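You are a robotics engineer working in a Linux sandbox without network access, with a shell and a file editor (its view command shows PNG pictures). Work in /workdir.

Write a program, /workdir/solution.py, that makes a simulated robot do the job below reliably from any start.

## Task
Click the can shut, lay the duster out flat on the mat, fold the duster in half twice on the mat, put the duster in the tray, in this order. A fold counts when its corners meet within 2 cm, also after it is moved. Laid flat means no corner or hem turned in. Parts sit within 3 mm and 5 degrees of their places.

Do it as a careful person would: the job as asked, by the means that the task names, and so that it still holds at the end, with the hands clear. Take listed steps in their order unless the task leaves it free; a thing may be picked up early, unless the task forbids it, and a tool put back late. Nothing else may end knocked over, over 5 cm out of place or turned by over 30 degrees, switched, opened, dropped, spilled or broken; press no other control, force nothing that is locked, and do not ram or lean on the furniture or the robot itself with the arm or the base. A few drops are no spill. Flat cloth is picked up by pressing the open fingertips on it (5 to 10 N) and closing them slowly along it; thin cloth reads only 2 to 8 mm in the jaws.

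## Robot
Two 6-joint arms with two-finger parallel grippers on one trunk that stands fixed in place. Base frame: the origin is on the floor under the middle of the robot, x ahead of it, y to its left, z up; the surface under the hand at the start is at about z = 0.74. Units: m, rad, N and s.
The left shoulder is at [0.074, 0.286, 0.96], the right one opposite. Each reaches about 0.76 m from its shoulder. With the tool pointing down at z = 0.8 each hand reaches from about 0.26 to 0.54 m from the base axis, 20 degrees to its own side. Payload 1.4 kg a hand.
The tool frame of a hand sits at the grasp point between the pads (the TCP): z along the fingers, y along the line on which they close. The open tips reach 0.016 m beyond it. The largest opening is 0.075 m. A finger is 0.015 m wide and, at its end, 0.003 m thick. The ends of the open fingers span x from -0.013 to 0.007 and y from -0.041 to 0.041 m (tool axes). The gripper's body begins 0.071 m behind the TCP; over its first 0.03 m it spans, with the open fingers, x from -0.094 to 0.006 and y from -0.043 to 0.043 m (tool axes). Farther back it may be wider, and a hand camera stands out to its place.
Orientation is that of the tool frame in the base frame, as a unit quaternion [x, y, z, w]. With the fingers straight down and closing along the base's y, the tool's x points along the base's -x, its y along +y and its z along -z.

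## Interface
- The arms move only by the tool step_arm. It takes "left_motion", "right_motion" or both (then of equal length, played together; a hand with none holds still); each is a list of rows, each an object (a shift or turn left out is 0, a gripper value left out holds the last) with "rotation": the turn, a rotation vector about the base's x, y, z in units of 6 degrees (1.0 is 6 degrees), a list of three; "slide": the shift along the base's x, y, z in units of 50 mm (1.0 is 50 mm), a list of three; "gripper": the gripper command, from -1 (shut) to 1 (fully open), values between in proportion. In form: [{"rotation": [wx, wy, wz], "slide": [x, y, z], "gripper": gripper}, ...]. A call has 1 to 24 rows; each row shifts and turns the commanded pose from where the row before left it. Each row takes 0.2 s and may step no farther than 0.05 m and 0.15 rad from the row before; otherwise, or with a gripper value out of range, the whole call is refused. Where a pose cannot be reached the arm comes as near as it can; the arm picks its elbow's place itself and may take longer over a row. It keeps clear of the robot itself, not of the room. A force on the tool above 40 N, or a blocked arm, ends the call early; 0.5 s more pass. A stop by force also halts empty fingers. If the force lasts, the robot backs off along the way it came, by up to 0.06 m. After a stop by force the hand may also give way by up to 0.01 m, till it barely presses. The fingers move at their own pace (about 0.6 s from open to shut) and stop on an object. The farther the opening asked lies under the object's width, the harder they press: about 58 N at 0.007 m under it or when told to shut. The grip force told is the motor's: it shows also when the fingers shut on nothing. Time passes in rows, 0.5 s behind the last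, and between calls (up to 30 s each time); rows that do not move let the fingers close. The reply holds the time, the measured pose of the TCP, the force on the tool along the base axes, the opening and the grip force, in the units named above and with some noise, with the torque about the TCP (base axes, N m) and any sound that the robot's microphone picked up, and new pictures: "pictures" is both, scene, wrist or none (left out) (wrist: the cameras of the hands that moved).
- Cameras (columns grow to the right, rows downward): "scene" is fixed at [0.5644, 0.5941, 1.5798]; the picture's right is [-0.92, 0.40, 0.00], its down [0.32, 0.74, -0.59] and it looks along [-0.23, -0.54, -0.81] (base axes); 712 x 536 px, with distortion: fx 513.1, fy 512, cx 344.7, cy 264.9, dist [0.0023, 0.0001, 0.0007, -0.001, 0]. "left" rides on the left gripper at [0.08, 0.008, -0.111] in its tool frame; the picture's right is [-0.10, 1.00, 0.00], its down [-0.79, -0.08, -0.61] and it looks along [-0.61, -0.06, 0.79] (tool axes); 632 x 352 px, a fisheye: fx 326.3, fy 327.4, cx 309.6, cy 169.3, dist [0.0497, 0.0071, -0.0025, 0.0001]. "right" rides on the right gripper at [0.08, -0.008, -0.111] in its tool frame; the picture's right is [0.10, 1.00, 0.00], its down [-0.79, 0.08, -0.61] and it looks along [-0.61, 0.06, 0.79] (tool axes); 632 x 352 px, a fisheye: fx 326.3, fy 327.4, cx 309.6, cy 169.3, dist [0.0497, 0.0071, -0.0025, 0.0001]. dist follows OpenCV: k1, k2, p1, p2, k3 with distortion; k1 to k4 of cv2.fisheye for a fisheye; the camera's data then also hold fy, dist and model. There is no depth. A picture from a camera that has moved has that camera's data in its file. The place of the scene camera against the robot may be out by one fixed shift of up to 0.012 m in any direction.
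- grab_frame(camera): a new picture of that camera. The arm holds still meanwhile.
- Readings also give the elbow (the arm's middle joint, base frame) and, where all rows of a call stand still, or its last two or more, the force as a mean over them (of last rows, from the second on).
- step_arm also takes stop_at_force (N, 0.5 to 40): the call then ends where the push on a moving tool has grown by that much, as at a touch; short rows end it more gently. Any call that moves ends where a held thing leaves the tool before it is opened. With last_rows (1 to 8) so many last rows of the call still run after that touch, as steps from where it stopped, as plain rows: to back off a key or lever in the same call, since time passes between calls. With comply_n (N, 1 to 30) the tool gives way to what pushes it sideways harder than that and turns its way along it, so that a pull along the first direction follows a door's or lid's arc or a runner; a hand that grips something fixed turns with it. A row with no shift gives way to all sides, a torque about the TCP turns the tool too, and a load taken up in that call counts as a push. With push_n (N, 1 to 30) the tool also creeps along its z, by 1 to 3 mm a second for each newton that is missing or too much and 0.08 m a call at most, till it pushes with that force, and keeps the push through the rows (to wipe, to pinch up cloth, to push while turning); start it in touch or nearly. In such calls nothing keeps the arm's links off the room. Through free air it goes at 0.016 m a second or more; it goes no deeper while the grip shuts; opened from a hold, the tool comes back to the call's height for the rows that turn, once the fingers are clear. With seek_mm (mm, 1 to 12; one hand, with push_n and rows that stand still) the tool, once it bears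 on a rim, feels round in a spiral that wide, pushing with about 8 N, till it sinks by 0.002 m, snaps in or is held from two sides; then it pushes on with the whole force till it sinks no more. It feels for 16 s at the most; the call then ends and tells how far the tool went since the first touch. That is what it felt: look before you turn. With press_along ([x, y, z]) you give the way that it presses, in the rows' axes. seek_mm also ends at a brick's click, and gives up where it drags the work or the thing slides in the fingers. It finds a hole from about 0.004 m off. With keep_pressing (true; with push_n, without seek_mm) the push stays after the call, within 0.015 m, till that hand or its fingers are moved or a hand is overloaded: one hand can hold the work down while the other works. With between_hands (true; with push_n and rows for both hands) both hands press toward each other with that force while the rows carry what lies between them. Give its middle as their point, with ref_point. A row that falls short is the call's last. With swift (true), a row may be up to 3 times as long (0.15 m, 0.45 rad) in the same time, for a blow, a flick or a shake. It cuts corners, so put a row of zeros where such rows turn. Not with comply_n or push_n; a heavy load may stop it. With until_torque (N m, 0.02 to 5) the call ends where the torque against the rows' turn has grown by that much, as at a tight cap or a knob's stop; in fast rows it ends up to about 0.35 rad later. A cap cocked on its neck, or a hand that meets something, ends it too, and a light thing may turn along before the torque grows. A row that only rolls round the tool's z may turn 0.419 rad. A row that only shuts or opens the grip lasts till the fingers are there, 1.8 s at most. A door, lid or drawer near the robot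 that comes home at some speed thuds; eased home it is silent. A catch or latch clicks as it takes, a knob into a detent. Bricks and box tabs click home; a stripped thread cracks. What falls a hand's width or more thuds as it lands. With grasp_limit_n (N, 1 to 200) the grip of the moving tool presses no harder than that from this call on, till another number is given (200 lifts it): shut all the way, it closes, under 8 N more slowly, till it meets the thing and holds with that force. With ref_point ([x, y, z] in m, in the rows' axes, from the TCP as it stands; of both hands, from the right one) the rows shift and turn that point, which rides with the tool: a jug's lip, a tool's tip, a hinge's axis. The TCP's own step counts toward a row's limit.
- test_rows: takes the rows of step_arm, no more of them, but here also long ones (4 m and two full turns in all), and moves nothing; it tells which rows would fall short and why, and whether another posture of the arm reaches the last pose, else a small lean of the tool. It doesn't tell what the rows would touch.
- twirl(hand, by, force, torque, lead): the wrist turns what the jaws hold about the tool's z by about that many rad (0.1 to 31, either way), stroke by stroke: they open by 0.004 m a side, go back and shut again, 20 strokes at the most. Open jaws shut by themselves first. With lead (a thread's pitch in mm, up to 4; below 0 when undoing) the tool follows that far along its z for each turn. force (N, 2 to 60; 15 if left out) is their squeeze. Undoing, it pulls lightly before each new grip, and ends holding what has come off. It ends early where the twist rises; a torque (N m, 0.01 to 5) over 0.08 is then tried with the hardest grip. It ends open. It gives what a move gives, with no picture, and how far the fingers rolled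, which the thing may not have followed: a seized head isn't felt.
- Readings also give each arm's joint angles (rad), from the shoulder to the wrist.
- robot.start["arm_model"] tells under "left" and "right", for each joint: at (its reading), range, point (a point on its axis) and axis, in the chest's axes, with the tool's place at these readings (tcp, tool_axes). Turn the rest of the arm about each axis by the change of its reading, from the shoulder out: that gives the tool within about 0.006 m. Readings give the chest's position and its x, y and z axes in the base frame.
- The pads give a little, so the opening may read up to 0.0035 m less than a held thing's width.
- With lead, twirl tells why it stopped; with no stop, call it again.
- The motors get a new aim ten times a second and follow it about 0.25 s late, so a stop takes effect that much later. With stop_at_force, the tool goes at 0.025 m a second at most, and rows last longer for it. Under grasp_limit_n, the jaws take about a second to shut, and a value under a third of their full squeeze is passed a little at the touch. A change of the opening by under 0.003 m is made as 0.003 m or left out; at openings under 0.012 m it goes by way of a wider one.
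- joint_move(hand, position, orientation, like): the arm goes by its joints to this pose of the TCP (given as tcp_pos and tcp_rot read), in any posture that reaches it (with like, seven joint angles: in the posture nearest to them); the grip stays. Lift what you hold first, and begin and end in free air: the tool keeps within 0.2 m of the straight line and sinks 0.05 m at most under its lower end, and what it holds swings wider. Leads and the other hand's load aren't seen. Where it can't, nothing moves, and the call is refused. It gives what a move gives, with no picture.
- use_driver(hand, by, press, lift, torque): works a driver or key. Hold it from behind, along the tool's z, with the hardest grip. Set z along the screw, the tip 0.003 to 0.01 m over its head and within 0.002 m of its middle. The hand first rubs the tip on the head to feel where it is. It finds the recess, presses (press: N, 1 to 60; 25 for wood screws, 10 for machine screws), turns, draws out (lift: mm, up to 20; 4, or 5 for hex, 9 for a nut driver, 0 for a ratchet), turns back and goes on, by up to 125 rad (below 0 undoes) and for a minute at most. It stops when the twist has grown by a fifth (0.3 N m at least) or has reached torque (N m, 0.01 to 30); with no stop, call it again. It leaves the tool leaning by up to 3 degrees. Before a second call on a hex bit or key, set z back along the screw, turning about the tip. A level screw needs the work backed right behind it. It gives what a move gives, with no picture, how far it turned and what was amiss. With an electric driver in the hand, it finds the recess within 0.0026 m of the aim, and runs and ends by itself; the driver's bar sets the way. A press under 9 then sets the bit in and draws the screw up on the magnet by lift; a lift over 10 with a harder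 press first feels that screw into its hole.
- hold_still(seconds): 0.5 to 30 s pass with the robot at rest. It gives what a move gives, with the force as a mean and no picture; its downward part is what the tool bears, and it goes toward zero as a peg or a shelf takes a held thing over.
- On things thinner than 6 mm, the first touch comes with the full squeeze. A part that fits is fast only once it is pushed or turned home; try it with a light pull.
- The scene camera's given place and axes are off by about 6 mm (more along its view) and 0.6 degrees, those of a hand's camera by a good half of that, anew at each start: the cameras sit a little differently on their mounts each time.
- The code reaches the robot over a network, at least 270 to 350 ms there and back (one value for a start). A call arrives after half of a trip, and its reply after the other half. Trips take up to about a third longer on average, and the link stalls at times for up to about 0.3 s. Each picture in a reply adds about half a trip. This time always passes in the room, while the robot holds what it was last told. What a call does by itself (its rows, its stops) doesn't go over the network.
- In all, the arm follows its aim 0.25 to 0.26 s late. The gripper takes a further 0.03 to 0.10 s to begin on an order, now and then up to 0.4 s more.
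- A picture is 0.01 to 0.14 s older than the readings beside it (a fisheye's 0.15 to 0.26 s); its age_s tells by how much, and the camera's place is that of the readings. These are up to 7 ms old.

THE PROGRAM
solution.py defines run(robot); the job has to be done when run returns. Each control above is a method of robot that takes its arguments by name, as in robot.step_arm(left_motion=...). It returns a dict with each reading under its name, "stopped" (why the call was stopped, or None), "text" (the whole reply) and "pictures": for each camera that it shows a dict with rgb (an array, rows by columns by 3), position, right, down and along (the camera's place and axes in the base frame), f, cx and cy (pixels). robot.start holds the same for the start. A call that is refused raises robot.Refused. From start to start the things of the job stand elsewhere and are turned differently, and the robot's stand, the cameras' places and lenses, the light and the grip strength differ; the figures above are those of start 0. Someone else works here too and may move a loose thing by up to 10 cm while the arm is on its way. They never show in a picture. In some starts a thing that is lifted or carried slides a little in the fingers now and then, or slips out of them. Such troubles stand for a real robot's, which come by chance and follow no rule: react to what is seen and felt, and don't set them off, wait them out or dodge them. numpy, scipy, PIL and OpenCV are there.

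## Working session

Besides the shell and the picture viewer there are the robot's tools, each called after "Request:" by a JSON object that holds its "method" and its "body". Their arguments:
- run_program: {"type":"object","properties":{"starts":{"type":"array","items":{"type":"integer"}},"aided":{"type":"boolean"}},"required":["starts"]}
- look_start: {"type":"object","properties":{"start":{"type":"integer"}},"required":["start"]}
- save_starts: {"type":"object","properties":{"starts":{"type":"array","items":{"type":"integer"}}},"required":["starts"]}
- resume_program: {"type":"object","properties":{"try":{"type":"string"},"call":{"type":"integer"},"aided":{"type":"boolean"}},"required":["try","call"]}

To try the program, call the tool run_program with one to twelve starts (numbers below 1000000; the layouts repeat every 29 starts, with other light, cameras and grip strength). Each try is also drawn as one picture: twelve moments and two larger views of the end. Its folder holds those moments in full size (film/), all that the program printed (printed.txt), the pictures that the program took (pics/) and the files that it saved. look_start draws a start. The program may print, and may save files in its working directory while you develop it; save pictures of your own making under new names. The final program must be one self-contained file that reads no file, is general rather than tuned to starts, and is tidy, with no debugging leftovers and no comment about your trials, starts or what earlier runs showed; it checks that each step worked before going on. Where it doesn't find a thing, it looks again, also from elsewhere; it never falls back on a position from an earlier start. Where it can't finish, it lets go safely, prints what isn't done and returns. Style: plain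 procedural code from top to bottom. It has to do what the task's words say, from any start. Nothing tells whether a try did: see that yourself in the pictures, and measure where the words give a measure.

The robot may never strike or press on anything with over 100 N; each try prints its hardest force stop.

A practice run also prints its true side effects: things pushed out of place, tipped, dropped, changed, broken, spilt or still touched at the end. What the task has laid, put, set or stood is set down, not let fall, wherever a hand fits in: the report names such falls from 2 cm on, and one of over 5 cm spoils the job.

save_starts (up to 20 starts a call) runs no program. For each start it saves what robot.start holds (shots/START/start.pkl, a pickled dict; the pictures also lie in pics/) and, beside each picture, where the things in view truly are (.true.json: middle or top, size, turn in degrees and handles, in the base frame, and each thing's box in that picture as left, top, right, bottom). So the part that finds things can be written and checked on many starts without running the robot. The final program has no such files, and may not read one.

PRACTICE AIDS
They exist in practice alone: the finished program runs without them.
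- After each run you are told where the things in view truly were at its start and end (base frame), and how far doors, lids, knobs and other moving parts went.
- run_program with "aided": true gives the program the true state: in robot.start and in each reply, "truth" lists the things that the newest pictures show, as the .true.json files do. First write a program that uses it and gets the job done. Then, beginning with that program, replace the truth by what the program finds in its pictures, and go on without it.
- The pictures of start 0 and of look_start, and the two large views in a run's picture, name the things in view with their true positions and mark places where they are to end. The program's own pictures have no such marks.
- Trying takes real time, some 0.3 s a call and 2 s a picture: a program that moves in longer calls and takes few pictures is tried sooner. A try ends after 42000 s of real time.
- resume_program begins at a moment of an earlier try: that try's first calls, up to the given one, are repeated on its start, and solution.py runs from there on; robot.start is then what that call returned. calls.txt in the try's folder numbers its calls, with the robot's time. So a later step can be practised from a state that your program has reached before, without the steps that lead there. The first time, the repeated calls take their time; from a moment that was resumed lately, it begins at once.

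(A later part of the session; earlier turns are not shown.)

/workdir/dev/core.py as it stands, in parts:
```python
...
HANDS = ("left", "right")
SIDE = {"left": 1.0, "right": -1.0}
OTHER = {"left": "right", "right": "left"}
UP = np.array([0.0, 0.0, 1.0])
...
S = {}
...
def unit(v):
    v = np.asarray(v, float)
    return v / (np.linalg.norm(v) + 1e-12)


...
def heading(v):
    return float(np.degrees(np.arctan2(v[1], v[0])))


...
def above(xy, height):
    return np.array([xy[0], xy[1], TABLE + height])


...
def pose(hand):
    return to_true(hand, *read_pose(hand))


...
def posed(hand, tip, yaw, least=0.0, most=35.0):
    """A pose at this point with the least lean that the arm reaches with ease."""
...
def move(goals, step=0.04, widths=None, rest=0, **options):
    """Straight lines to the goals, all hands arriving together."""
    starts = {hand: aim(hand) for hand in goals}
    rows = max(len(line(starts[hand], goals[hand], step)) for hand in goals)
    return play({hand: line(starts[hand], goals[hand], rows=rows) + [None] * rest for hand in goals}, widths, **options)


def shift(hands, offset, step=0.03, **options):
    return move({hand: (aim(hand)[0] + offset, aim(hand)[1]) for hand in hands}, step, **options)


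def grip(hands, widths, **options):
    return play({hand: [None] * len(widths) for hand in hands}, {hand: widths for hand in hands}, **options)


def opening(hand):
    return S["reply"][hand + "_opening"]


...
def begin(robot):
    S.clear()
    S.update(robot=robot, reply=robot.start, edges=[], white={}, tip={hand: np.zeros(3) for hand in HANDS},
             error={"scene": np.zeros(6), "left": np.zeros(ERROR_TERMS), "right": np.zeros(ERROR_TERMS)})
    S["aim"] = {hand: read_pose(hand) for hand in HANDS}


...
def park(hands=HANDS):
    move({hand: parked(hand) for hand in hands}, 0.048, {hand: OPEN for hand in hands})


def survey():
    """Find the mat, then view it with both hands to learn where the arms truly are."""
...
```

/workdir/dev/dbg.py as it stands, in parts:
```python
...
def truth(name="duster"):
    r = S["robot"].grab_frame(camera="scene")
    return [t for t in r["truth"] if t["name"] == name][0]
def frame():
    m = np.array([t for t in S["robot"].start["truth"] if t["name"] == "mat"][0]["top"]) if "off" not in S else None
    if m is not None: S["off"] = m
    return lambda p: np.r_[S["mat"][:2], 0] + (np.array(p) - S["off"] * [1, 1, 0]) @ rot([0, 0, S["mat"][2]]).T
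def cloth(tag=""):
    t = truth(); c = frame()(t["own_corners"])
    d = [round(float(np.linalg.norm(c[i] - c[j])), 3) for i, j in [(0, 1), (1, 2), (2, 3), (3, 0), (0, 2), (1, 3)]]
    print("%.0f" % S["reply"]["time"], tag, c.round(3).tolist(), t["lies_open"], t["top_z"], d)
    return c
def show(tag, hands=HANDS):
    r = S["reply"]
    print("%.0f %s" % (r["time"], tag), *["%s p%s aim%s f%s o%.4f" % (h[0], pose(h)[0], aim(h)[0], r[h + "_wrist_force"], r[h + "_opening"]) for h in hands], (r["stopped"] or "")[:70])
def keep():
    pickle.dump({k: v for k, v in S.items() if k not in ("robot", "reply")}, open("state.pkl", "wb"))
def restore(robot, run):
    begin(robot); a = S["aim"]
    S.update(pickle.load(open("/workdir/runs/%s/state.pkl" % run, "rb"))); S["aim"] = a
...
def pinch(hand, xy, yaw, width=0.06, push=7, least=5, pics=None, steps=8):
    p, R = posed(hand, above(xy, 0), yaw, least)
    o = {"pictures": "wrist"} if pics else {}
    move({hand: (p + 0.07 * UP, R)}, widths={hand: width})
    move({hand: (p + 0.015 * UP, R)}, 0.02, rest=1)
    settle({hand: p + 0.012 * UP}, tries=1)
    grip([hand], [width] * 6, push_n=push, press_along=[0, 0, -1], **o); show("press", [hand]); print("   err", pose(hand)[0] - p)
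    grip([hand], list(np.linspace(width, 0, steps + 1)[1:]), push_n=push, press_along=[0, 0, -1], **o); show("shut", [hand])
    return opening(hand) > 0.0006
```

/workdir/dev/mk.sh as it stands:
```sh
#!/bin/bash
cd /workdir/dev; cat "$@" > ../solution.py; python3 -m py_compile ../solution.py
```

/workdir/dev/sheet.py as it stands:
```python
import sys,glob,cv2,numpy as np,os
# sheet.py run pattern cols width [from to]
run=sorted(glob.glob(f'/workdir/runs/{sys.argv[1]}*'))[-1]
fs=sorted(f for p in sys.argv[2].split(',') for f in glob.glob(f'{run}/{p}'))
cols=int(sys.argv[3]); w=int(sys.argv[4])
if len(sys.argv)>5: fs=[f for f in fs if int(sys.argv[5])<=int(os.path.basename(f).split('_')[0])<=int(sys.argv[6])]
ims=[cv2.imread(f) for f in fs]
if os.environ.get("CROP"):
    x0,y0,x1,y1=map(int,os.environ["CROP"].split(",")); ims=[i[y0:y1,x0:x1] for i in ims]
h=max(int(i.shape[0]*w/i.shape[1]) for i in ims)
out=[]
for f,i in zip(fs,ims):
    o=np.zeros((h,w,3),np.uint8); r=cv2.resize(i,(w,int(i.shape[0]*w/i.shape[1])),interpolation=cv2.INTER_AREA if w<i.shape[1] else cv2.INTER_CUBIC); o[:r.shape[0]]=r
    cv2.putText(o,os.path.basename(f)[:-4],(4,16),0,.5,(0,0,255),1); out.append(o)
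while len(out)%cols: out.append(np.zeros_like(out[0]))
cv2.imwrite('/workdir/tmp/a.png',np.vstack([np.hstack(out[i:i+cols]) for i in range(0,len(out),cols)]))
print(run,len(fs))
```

View /workdir/tmp/a.png

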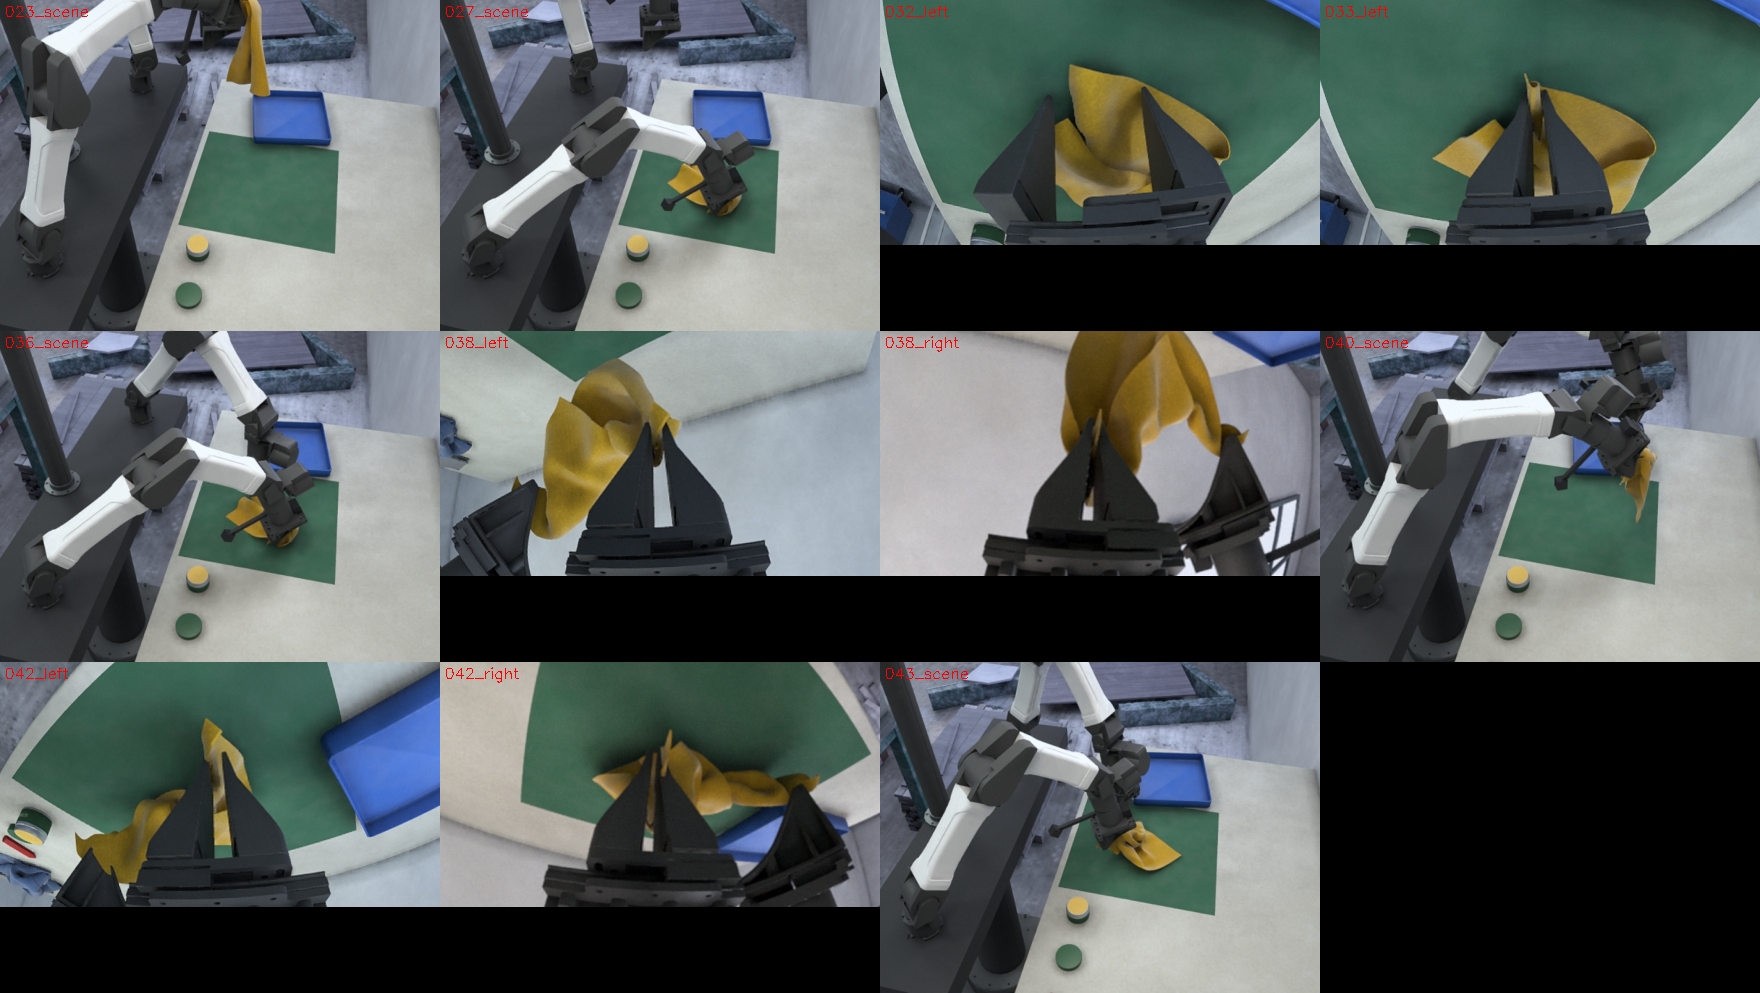

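```bash
cd /workdir/dev; python3 - <<'E'
s=open('dbg.py').read()
s=s.replace('''**o); show("shut", [hand])''','''**o)
    if S["reply"]["stopped"]: grip([hand], [0, 0], push_n=push, press_along=[0, 0, -1], **o)
    show("shut", [hand])''').replace('''; show("press", [hand]); print("   err", pose(hand)[0] - p)''','')
s+='''
def both(x,yc,w,h,yaw=25,step=0.025,least=15,**o):
    move({hd: posed(hd,above((x,yc+w/2*SIDE[hd]),h),-yaw*SIDE[hd],least,65) for hd in HANDS},step,**o)
'''
open('dbg.py','w').write(s)
E
cat > e7.py <<'E'
def run(robot):
    restore(robot,'009_start4'); mx,my=S['mat'][:2]
    shift(['right'],[0,0,-0.03]); grip(['right'],[0.06]*2); shift(['right'],[0,-0.03,0.1]); shift(['left'],[-0.03,0.02,0])
    c=cloth()
    d=unit((c[3]-c[2])*[1,1,0]); 
    pinch('right', c[2]+[-0.03,0,0], 40, 0.06, pics=1)
    shift(['right'],0.05*UP); cloth('lift')
    both(mx+0.02,my,0.22,0.25); both(mx+0.15,my,0.25,0.32,rest=2,pictures='wrist'); cloth('hang'); show('')
    both(mx+0.13,my,0.25,0.27); both(mx-0.1,my,0.25,0.06); both(mx-0.14,my,0.25,0.015,pictures='wrist'); cloth('laid')
    grip(HANDS,[0.03,0.05],pictures='wrist'); shift(HANDS,[-0.02,0,0.08],pictures='wrist'); park(); cloth('end')
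E
./mk.sh core.py dbg.py e7.py; tail -2 ../runs/009_start4/calls.txt
```

```text
33 86.4 s step_arm
34 87.0 s grab_frame
```

Request:
{"method": "resume_program", "body": {"try": "009_start4", "call": 33, "aided": true}}

```text
start 4: the program ran to its end; ended at 128 s after 23 calls; force stops 0; side effects: none; picture: runs/010_start4/film.png
truly, at the start (base frame, m): wax can middle [0.335, -0.138, 0.759], turned -87.0 degrees; wax can lid middle [0.342, -0.252, 0.746], turned -8.0 degrees; duster middle [0.542, -0.19, 0.76], its own corners [[0.501, -0.168, 0.741], [0.453, -0.24, 0.752], [0.593, -0.145, 0.752], [0.567, -0.084, 0.741]], 21% lying open; mat top [0.46, 0.105, 0.74], turned -90.0 degrees; tray top [0.498, 0.383, 0.744], turned -80.0 degrees; crayon middle [0.371, -0.361, 0.748], turned -20.0 degrees; blue shorts middle [0.475, -0.625, 0.766], its own corners (two of the hem, then the upper outer ends) [[0.503, -0.548, 0.741], [0.511, -0.725, 0.741], [0.47, -0.614, 0.761], [0.5, -0.605, 0.768]], the middle of its top edge [0.515, -0.554, 0.765], 21% lying open; tray middle [0.498, 0.383, 0.755], turned -80.0 degrees
truly, at the end (base frame, m): wax can middle [0.335, -0.138, 0.759], turned -87.0 degrees; wax can lid middle [0.342, -0.252, 0.746], turned -8.0 degrees; duster middle [0.348, 0.056, 0.752], its own corners [[0.374, 0.147, 0.741], [0.487, -0.007, 0.744], [0.339, -0.041, 0.762], [0.327, 0.199, 0.747]], 37% lying open; mat top [0.46, 0.105, 0.74], turned -90.0 degrees; tray top [0.498, 0.383, 0.744], turned -80.0 degrees; crayon middle [0.371, -0.361, 0.748], turned -20.0 degrees; tray middle [0.498, 0.383, 0.755], turned -80.0 degrees; blue shorts middle [0.475, -0.625, 0.766], its own corners (two of the hem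, then the upper outer ends) [[0.503, -0.548, 0.741], [0.511, -0.725, 0.741], [0.47, -0.614, 0.761], [0.5, -0.605, 0.768]], the middle of its top edge [0.515, -0.554, 0.765], 21% lying open
93  [[0.384, 0.074, 0.741], [0.345, 0.001, 0.741], [0.537, 0.122, 0.742], [0.295, 0.204, 0.776]] 0.3 0.799 [0.083, 0.227, 0.258, 0.161, 0.161, 0.212]
105 shut r p[0.519 0.138 0.735] aim[0.519 0.137 0.734] f[-3.4, -3.8, 7.7] o0.0025 
106 lift [[0.376, 0.089, 0.741], [0.366, -0.009, 0.741], [0.526, 0.147, 0.742], [0.299, 0.204, 0.776]] 0.27 0.8 [0.099, 0.223, 0.237, 0.142, 0.161, 0.226]
113 hang [[0.567, 0.139, 0.94], [0.546, 0.016, 0.801], [0.601, 0.007, 1.04], [0.573, 0.196, 1.046]] 0.16 1.082 [0.187, 0.245, 0.192, 0.121, 0.17, 0.305]
113  l p[0.595 0.195 1.061] aim[0.606 0.228 1.06 ] f[-2.8, -5.5, -1.2] o0.0079 r p[ 0.586 -0.009  1.027] aim[ 0.606 -0.022  1.06 ] f[1.4, 4.8, 1.3] o0.0025 
120 laid [[0.377, 0.153, 0.741], [0.485, -0.009, 0.745], [0.356, 0.015, 0.741], [0.314, 0.212, 0.761]] 0.28 0.788 [0.195, 0.131, 0.202, 0.089, 0.14, 0.28]
128 end [[0.37, 0.144, 0.741], [0.484, -0.009, 0.744], [0.336, -0.044, 0.762], [0.323, 0.196, 0.747]] 0.37 0.789 [0.191, 0.153, 0.241, 0.07, 0.192, 0.261]
```

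```bash
cd /workdir; python3 dev/sheet.py 010 'pics/*.png' 5 380 44 99
```

```text
/workdir/runs/010_start4 17
```

View /workdir/tmp/a.png

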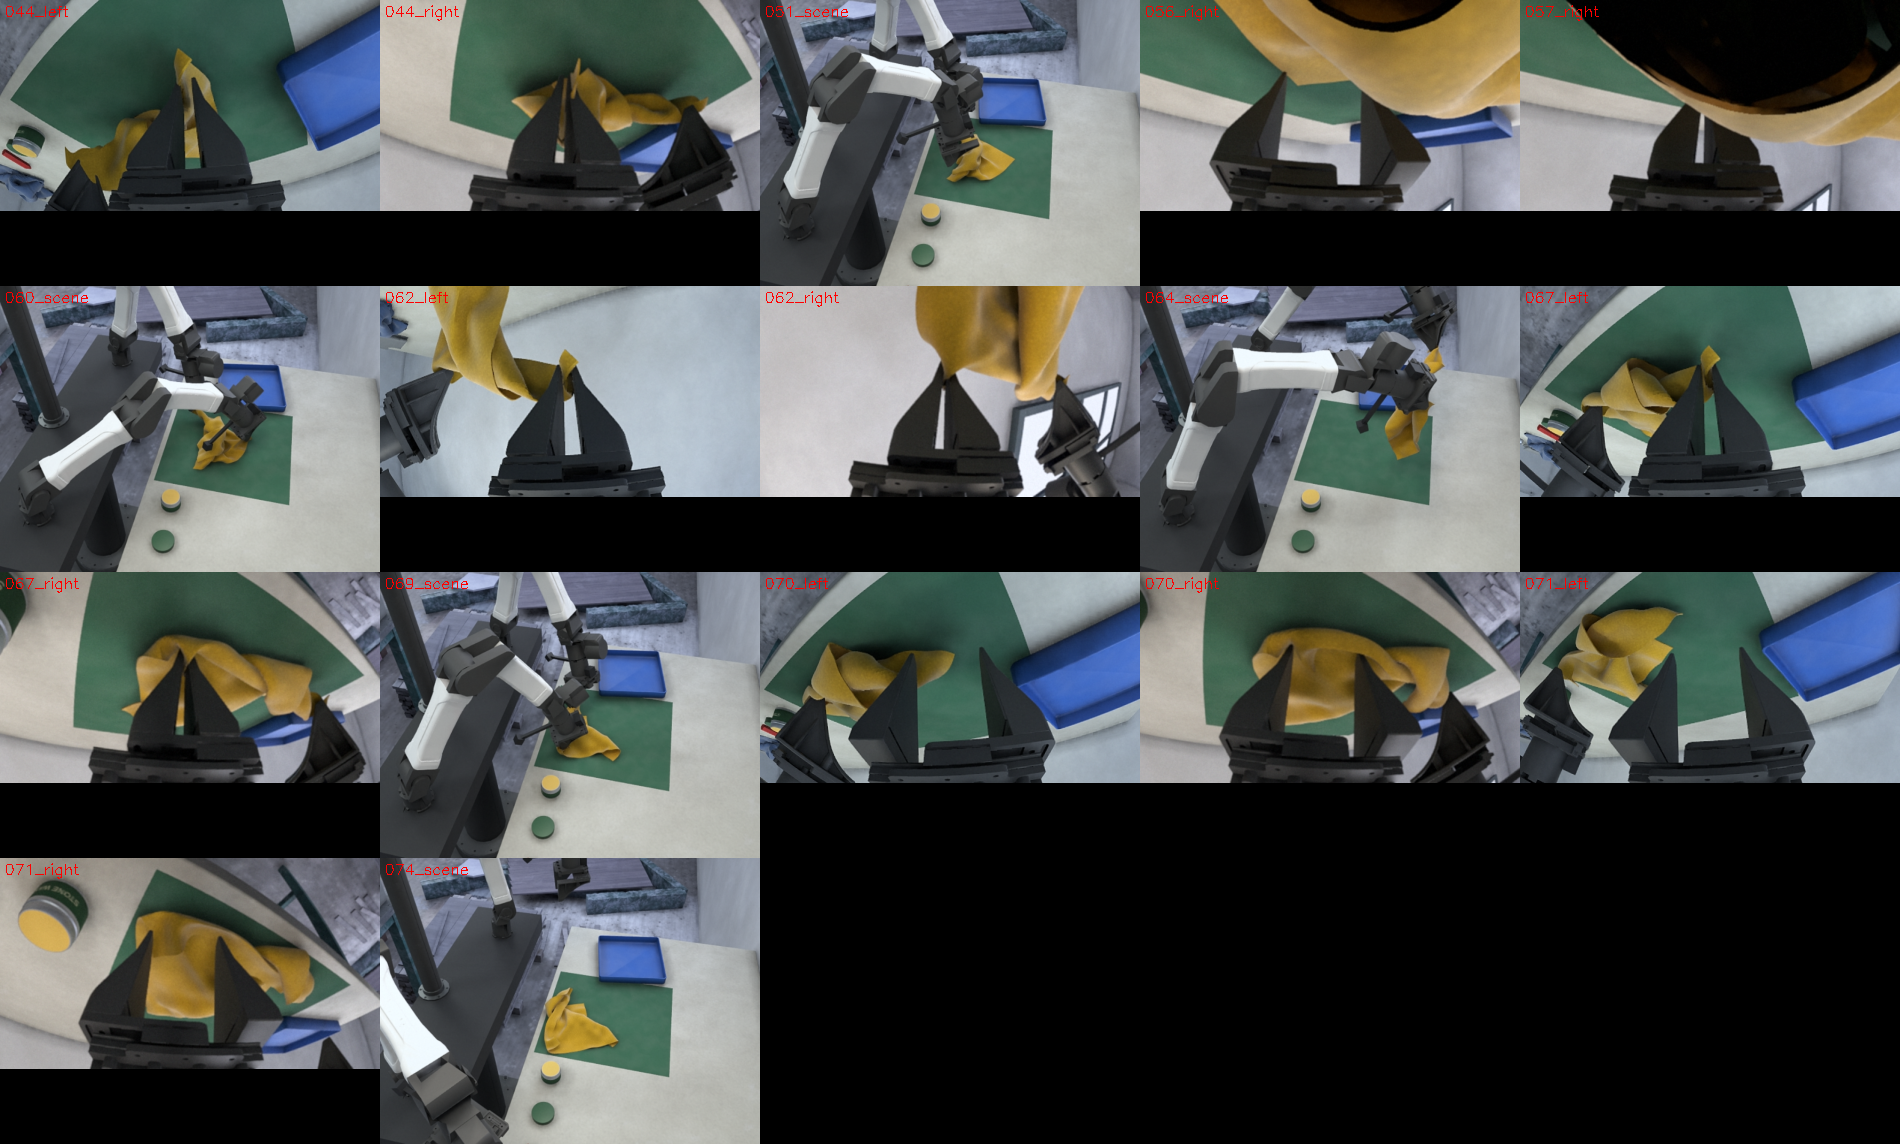

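```bash
cd /workdir/dev; cat >> dbg.py <<'E'
def note(tag):
    c = frame()(truth()["own_corners"]); 
    print("%.0f"%S["reply"]["time"], tag, (c*100).round(0).astype(int).tolist(), *["%s%s %.1f"%(h[0],(pose(h)[0]*100).round(0).astype(int).tolist(),opening(h)*1000) for h in HANDS if opening(h)<0.03])
    return c
E
sed -i 's/^    show("shut", \[hand\])$//' dbg.py
cat > e8.py <<'E'
def hang_and_tail(h,mx,my):
    s=SIDE[h]; yaw=-45*s
    shift([h], 0.15*UP, 0.03)
    move({h: posed(h,[mx-0.05,my,1.12],yaw,30,70)},0.03)
    a=np.array([mx-0.14,my-0.09*s]); b=np.array([mx+0.11,my+0.14*s])
    move({h: posed(h,above(a,0.44),yaw,30,70)},0.03,rest=3); c=note('hang')
    L=pose(h)[0][2]-c[:,2].min(); print('L %.2f'%L)
    move({h: posed(h,above(a,L+0.01),yaw,30,70)},0.03)
    b=a+unit(b-a)*(L-0.03)
    move({h: posed(h,above(b,0.13),yaw*0.6,20,60)},0.025); c2=note('tail')
    k=c[:,2].argmin(); d=unit(b-c2[k,:2])
    pinch(OTHER[h], c2[k,:2]+0.02*d, heading(d), 0.05,least=15,pics=1)
    shift([OTHER[h]], 0.06*UP, 0.02); note('lift')
    return L
def run(robot):
    begin(robot); survey(); frame(); keep()
    park(['left'])
    mx,my=S['mat'][:2]
    c = note('start'); cen=frame()(truth()['centre'])
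    pinch('right', c[1] + 0.008*unit(cen-c[1]), heading(cen-c[1]), 0.04, push=2, least=25, steps=4, pics=1)
    L=hang_and_tail('right',mx,my)
    if L<0.34:
        grip(['right'],[0.05]*2); shift(['right'],[0,-0.05,0.05]); park(['right'])
        L=hang_and_tail('left',mx,my)
    both(mx-0.1,my,0.25,0.26,40)
    both(mx-0.13,my,L-0.035,0.26,45,step=0.015,rest=3,pictures='wrist'); note('diag')
    both(mx-0.13,my,L-0.035,0.2,45)
    both(mx+0.10,my,L-0.035,0.06,30,pictures='wrist'); note('tri')
E
./mk.sh core.py dbg.py e8.py
```

```text
(no output)
```

Request:
{"method": "run_program", "body": {"starts": [1,3,4,7], "aided": true}}

```text
start 1: the program ran to its end; ended at 76 s after 35 calls; force stops 0; side effects: buffing cloth is still touched; picture: runs/011_start1/film.png
truly, at the start (base frame, m): wax can middle [0.304, -0.135, 0.759], turned 50.0 degrees; wax can lid middle [0.271, -0.26, 0.746], turned -110.0 degrees; duster middle [0.491, -0.223, 0.758], its own corners [[0.411, -0.182, 0.741], [0.413, -0.289, 0.749], [0.54, -0.182, 0.742], [0.506, -0.112, 0.741]], 25% lying open; mat top [0.41, 0.055, 0.74], turned -90.0 degrees; tray top [0.461, 0.342, 0.744], turned -100.0 degrees; crayon middle [0.321, -0.411, 0.748], turned -20.0 degrees; tray middle [0.461, 0.342, 0.755], turned -100.0 degrees
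truly, at the end (base frame, m): wax can middle [0.304, -0.135, 0.759], turned 50.0 degrees; wax can lid middle [0.271, -0.26, 0.746], turned -110.0 degrees; duster middle [0.496, 0.084, 0.772], its own corners [[0.427, 0.146, 0.753], [0.499, -0.099, 0.812], [0.356, 0.057, 0.741], [0.462, 0.215, 0.798]], 41% lying open; mat top [0.41, 0.055, 0.74], turned -90.0 degrees; tray top [0.461, 0.342, 0.744], turned -100.0 degrees; tray middle [0.461, 0.342, 0.755], turned -100.0 degrees; crayon middle [0.321, -0.411, 0.748], turned -20.0 degrees
19 start [[41, -18, 74], [41, -29, 75], [54, -19, 74], [51, -12, 74]]
39 hang [[27, 14, 92], [25, 13, 115], [28, 15, 94], [34, 17, 81]] r[27, 14, 115] 1.8
L 0.34
46 tail [[37, 5, 74], [49, -7, 88], [39, 1, 74], [37, 15, 74]] r[50, -7, 86] 1.8
64 lift [[35, 5, 74], [49, -7, 88], [38, 2, 75], [35, 16, 78]] l[37, 13, 77] 2.6 r[50, -7, 86] 1.8
69 diag [[25, 16, 92], [28, -11, 100], [20, 7, 84], [24, 22, 98]] l[27, 20, 98] 2.5 r[28, -10, 99] 1.8
74 tri [[43, 14, 75], [50, -10, 81], [36, 5, 74], [47, 21, 80]] l[50, 20, 79] 2.5 r[51, -10, 80] 1.8

start 3: the program ran to its end; ended at 108 s after 51 calls; force stops 0; side effects: buffing cloth is still touched; picture: runs/011_start3/film.png
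truly, at the start (base frame, m): wax can middle [0.362, -0.187, 0.759], turned 17.0 degrees; wax can lid middle [0.356, -0.28, 0.746], turned -136.0 degrees; duster middle [0.559, -0.236, 0.758], its own corners [[0.5, -0.213, 0.741], [0.478, -0.297, 0.766], [0.6, -0.203, 0.744], [0.575, -0.129, 0.743]], 25% lying open; mat top [0.46, 0.005, 0.74], turned -90.0 degrees; tray top [0.404, 0.27, 0.744], turned -84.0 degrees; crayon middle [0.371, -0.461, 0.748], turned -20.0 degrees; tray middle [0.404, 0.27, 0.755], turned -84.0 degrees
truly, at the end (base frame, m): wax can middle [0.362, -0.187, 0.759], turned 17.0 degrees; wax can lid middle [0.356, -0.28, 0.746], turned -136.0 degrees; duster middle [0.535, 0.026, 0.762], its own corners [[0.53, -0.122, 0.751], [0.397, -0.069, 0.741], [0.47, 0.123, 0.743], [0.535, 0.136, 0.787]], 46% lying open; mat top [0.46, 0.005, 0.74], turned -90.0 degrees; tray top [0.404, 0.27, 0.744], turned -84.0 degrees; tray middle [0.404, 0.27, 0.755], turned -84.0 degrees; crayon middle [0.371, -0.461, 0.748], turned -20.0 degrees
19 start [[50, -21, 74], [48, -30, 77], [60, -20, 74], [57, -13, 74]]
43 hang [[25, 11, 103], [30, 8, 118], [33, 7, 96], [31, 12, 87]] r[31, 9, 116] 2.6
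L 0.29
49 tail [[47, -9, 74], [50, -9, 90], [46, -1, 74], [35, 9, 74]] r[50, -9, 87] 2.6
62 lift [[46, -8, 74], [50, -9, 90], [45, -1, 74], [35, 10, 77]] l[36, 8, 77] 2.9 r[50, -9, 87] 2.6
75 hang [[30, -4, 92], [35, -8, 88], [31, -9, 103], [29, -6, 113]] l[31, -8, 115] 2.9
L 0.27
81 tail [[35, 2, 74], [38, -5, 74], [45, 10, 74], [46, 10, 85]] l[48, 9, 85] 2.9
96 lift [[36, -2, 74], [36, -5, 74], [43, 8, 75], [46, 10, 85]] l[48, 9, 85] 2.9 r[39, -4, 76] 2.2
101 diag [[30, -12, 94], [32, -7, 78], [32, 12, 85], [31, 15, 98]] l[33, 13, 98] 2.9 r[32, -11, 97] 2.2
107 tri [[53, -12, 75], [40, -7, 74], [47, 12, 74], [53, 14, 79]] l[55, 13, 79] 2.9 r[55, -12, 78] 2.2

start 4: the program ran to its end; ended at 76 s after 34 calls; force stops 0; side effects: buffing cloth is still touched; picture: runs/011_start4/film.png
truly, at the start (base frame, m): wax can middle [0.335, -0.138, 0.759], turned -87.0 degrees; wax can lid middle [0.342, -0.252, 0.746], turned -8.0 degrees; duster middle [0.542, -0.19, 0.76], its own corners [[0.501, -0.168, 0.741], [0.453, -0.24, 0.752], [0.593, -0.145, 0.752], [0.567, -0.084, 0.741]], 21% lying open; mat top [0.46, 0.105, 0.74], turned -90.0 degrees; tray top [0.498, 0.383, 0.744], turned -80.0 degrees; crayon middle [0.371, -0.361, 0.748], turned -20.0 degrees; blue shorts middle [0.475, -0.625, 0.766], its own corners (two of the hem, then the upper outer ends) [[0.503, -0.548, 0.741], [0.511, -0.725, 0.741], [0.47, -0.614, 0.761], [0.5, -0.605, 0.768]], the middle of its top edge [0.515, -0.554, 0.765], 21% lying open; tray middle [0.498, 0.383, 0.755], turned -80.0 degrees
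truly, at the end (base frame, m): wax can middle [0.335, -0.138, 0.759], turned -87.0 degrees; wax can lid middle [0.342, -0.252, 0.746], turned -8.0 degrees; duster middle [0.534, 0.111, 0.761], its own corners [[0.493, 0.169, 0.788], [0.542, -0.052, 0.826], [0.386, 0.085, 0.741], [0.522, 0.254, 0.787]], 43% lying open; mat top [0.46, 0.105, 0.74], turned -90.0 degrees; tray top [0.498, 0.383, 0.744], turned -80.0 degrees; tray middle [0.498, 0.383, 0.755], turned -80.0 degrees; crayon middle [0.371, -0.361, 0.748], turned -20.0 degrees
18 start [[50, -17, 74], [45, -24, 75], [59, -15, 75], [57, -8, 74]]
43 hang [[30, 18, 92], [28, 16, 117], [30, 20, 94], [37, 18, 82]] r[31, 19, 116] 7.5
L 0.34
49 tail [[41, 9, 74], [53, -2, 90], [44, 7, 74], [35, 18, 74]] r[54, -2, 86] 7.3
64 lift [[39, 10, 76], [53, -2, 90], [43, 7, 74], [34, 18, 78]] l[36, 17, 79] 2.1 r[54, -2, 86] 7.3
69 diag [[28, 18, 92], [32, -6, 101], [34, 9, 79], [29, 27, 98]] l[32, 26, 98] 2.1 r[33, -5, 98] 7.5
75 tri [[49, 17, 79], [54, -5, 83], [38, 8, 74], [52, 25, 79]] l[54, 25, 79] 2.1 r[55, -5, 79] 7.3

start 7: the program ran to its end; ended at 105 s after 51 calls; force stops 0; side effects: buffing cloth is still touched; picture: runs/011_start7/film.png
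truly, at the start (base frame, m): wax can middle [0.273, -0.023, 0.759], turned -54.0 degrees; wax can lid middle [0.28, -0.162, 0.746], turned -143.0 degrees; duster middle [0.476, 0.008, 0.759], its own corners [[0.417, 0.015, 0.741], [0.408, -0.077, 0.75], [0.525, 0.047, 0.741], [0.432, 0.1, 0.742]], 26% lying open; mat top [0.36, 0.205, 0.74], turned -90.0 degrees; tray top [0.446, 0.475, 0.744], turned -106.0 degrees; crayon middle [0.271, -0.261, 0.748], turned -20.0 degrees; tray middle [0.446, 0.475, 0.755], turned -106.0 degrees
truly, at the end (base frame, m): wax can middle [0.273, -0.023, 0.759], turned -54.0 degrees; wax can lid middle [0.28, -0.162, 0.746], turned -143.0 degrees; duster middle [0.354, 0.018, 0.757], its own corners [[0.221, 0.056, 0.742], [0.295, 0.074, 0.744], [0.408, 0.084, 0.747], [0.319, 0.048, 0.762]], 30% lying open; mat top [0.36, 0.205, 0.74], turned -90.0 degrees; tray top [0.446, 0.475, 0.744], turned -106.0 degrees; tray middle [0.446, 0.475, 0.755], turned -106.0 degrees; crayon middle [0.271, -0.261, 0.748], turned -20.0 degrees
19 start [[43, 2, 74], [42, -7, 75], [53, 5, 74], [44, 10, 74]]
41 hang [[25, 26, 95], [23, 26, 116], [25, 26, 97], [27, 31, 83]] r[24, 28, 117] 2.6
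L 0.33
47 tail [[37, 22, 74], [45, 6, 87], [40, 17, 74], [23, 27, 74]] r[47, 7, 85] 2.6
57 lift [[37, 22, 74], [45, 6, 87], [40, 17, 74], [23, 27, 74]] r[47, 7, 85] 2.6
70 hang [[37, 22, 74], [49, 4, 74], [40, 17, 74], [23, 27, 74]]
L 0.43
77 tail [[37, 22, 74], [49, 4, 74], [40, 17, 74], [23, 27, 74]]
93 lift [[36, 22, 74], [49, 4, 74], [38, 19, 74], [23, 27, 74]] r[38, 23, 74] 1.8
99 diag [[21, 5, 74], [28, 6, 74], [27, 7, 86], [21, 0, 82]] r[23, 0, 96] 1.8
104 tri [[23, 6, 74], [30, 8, 74], [42, 9, 75], [33, 5, 76]] r[46, 0, 76] 1.8
```

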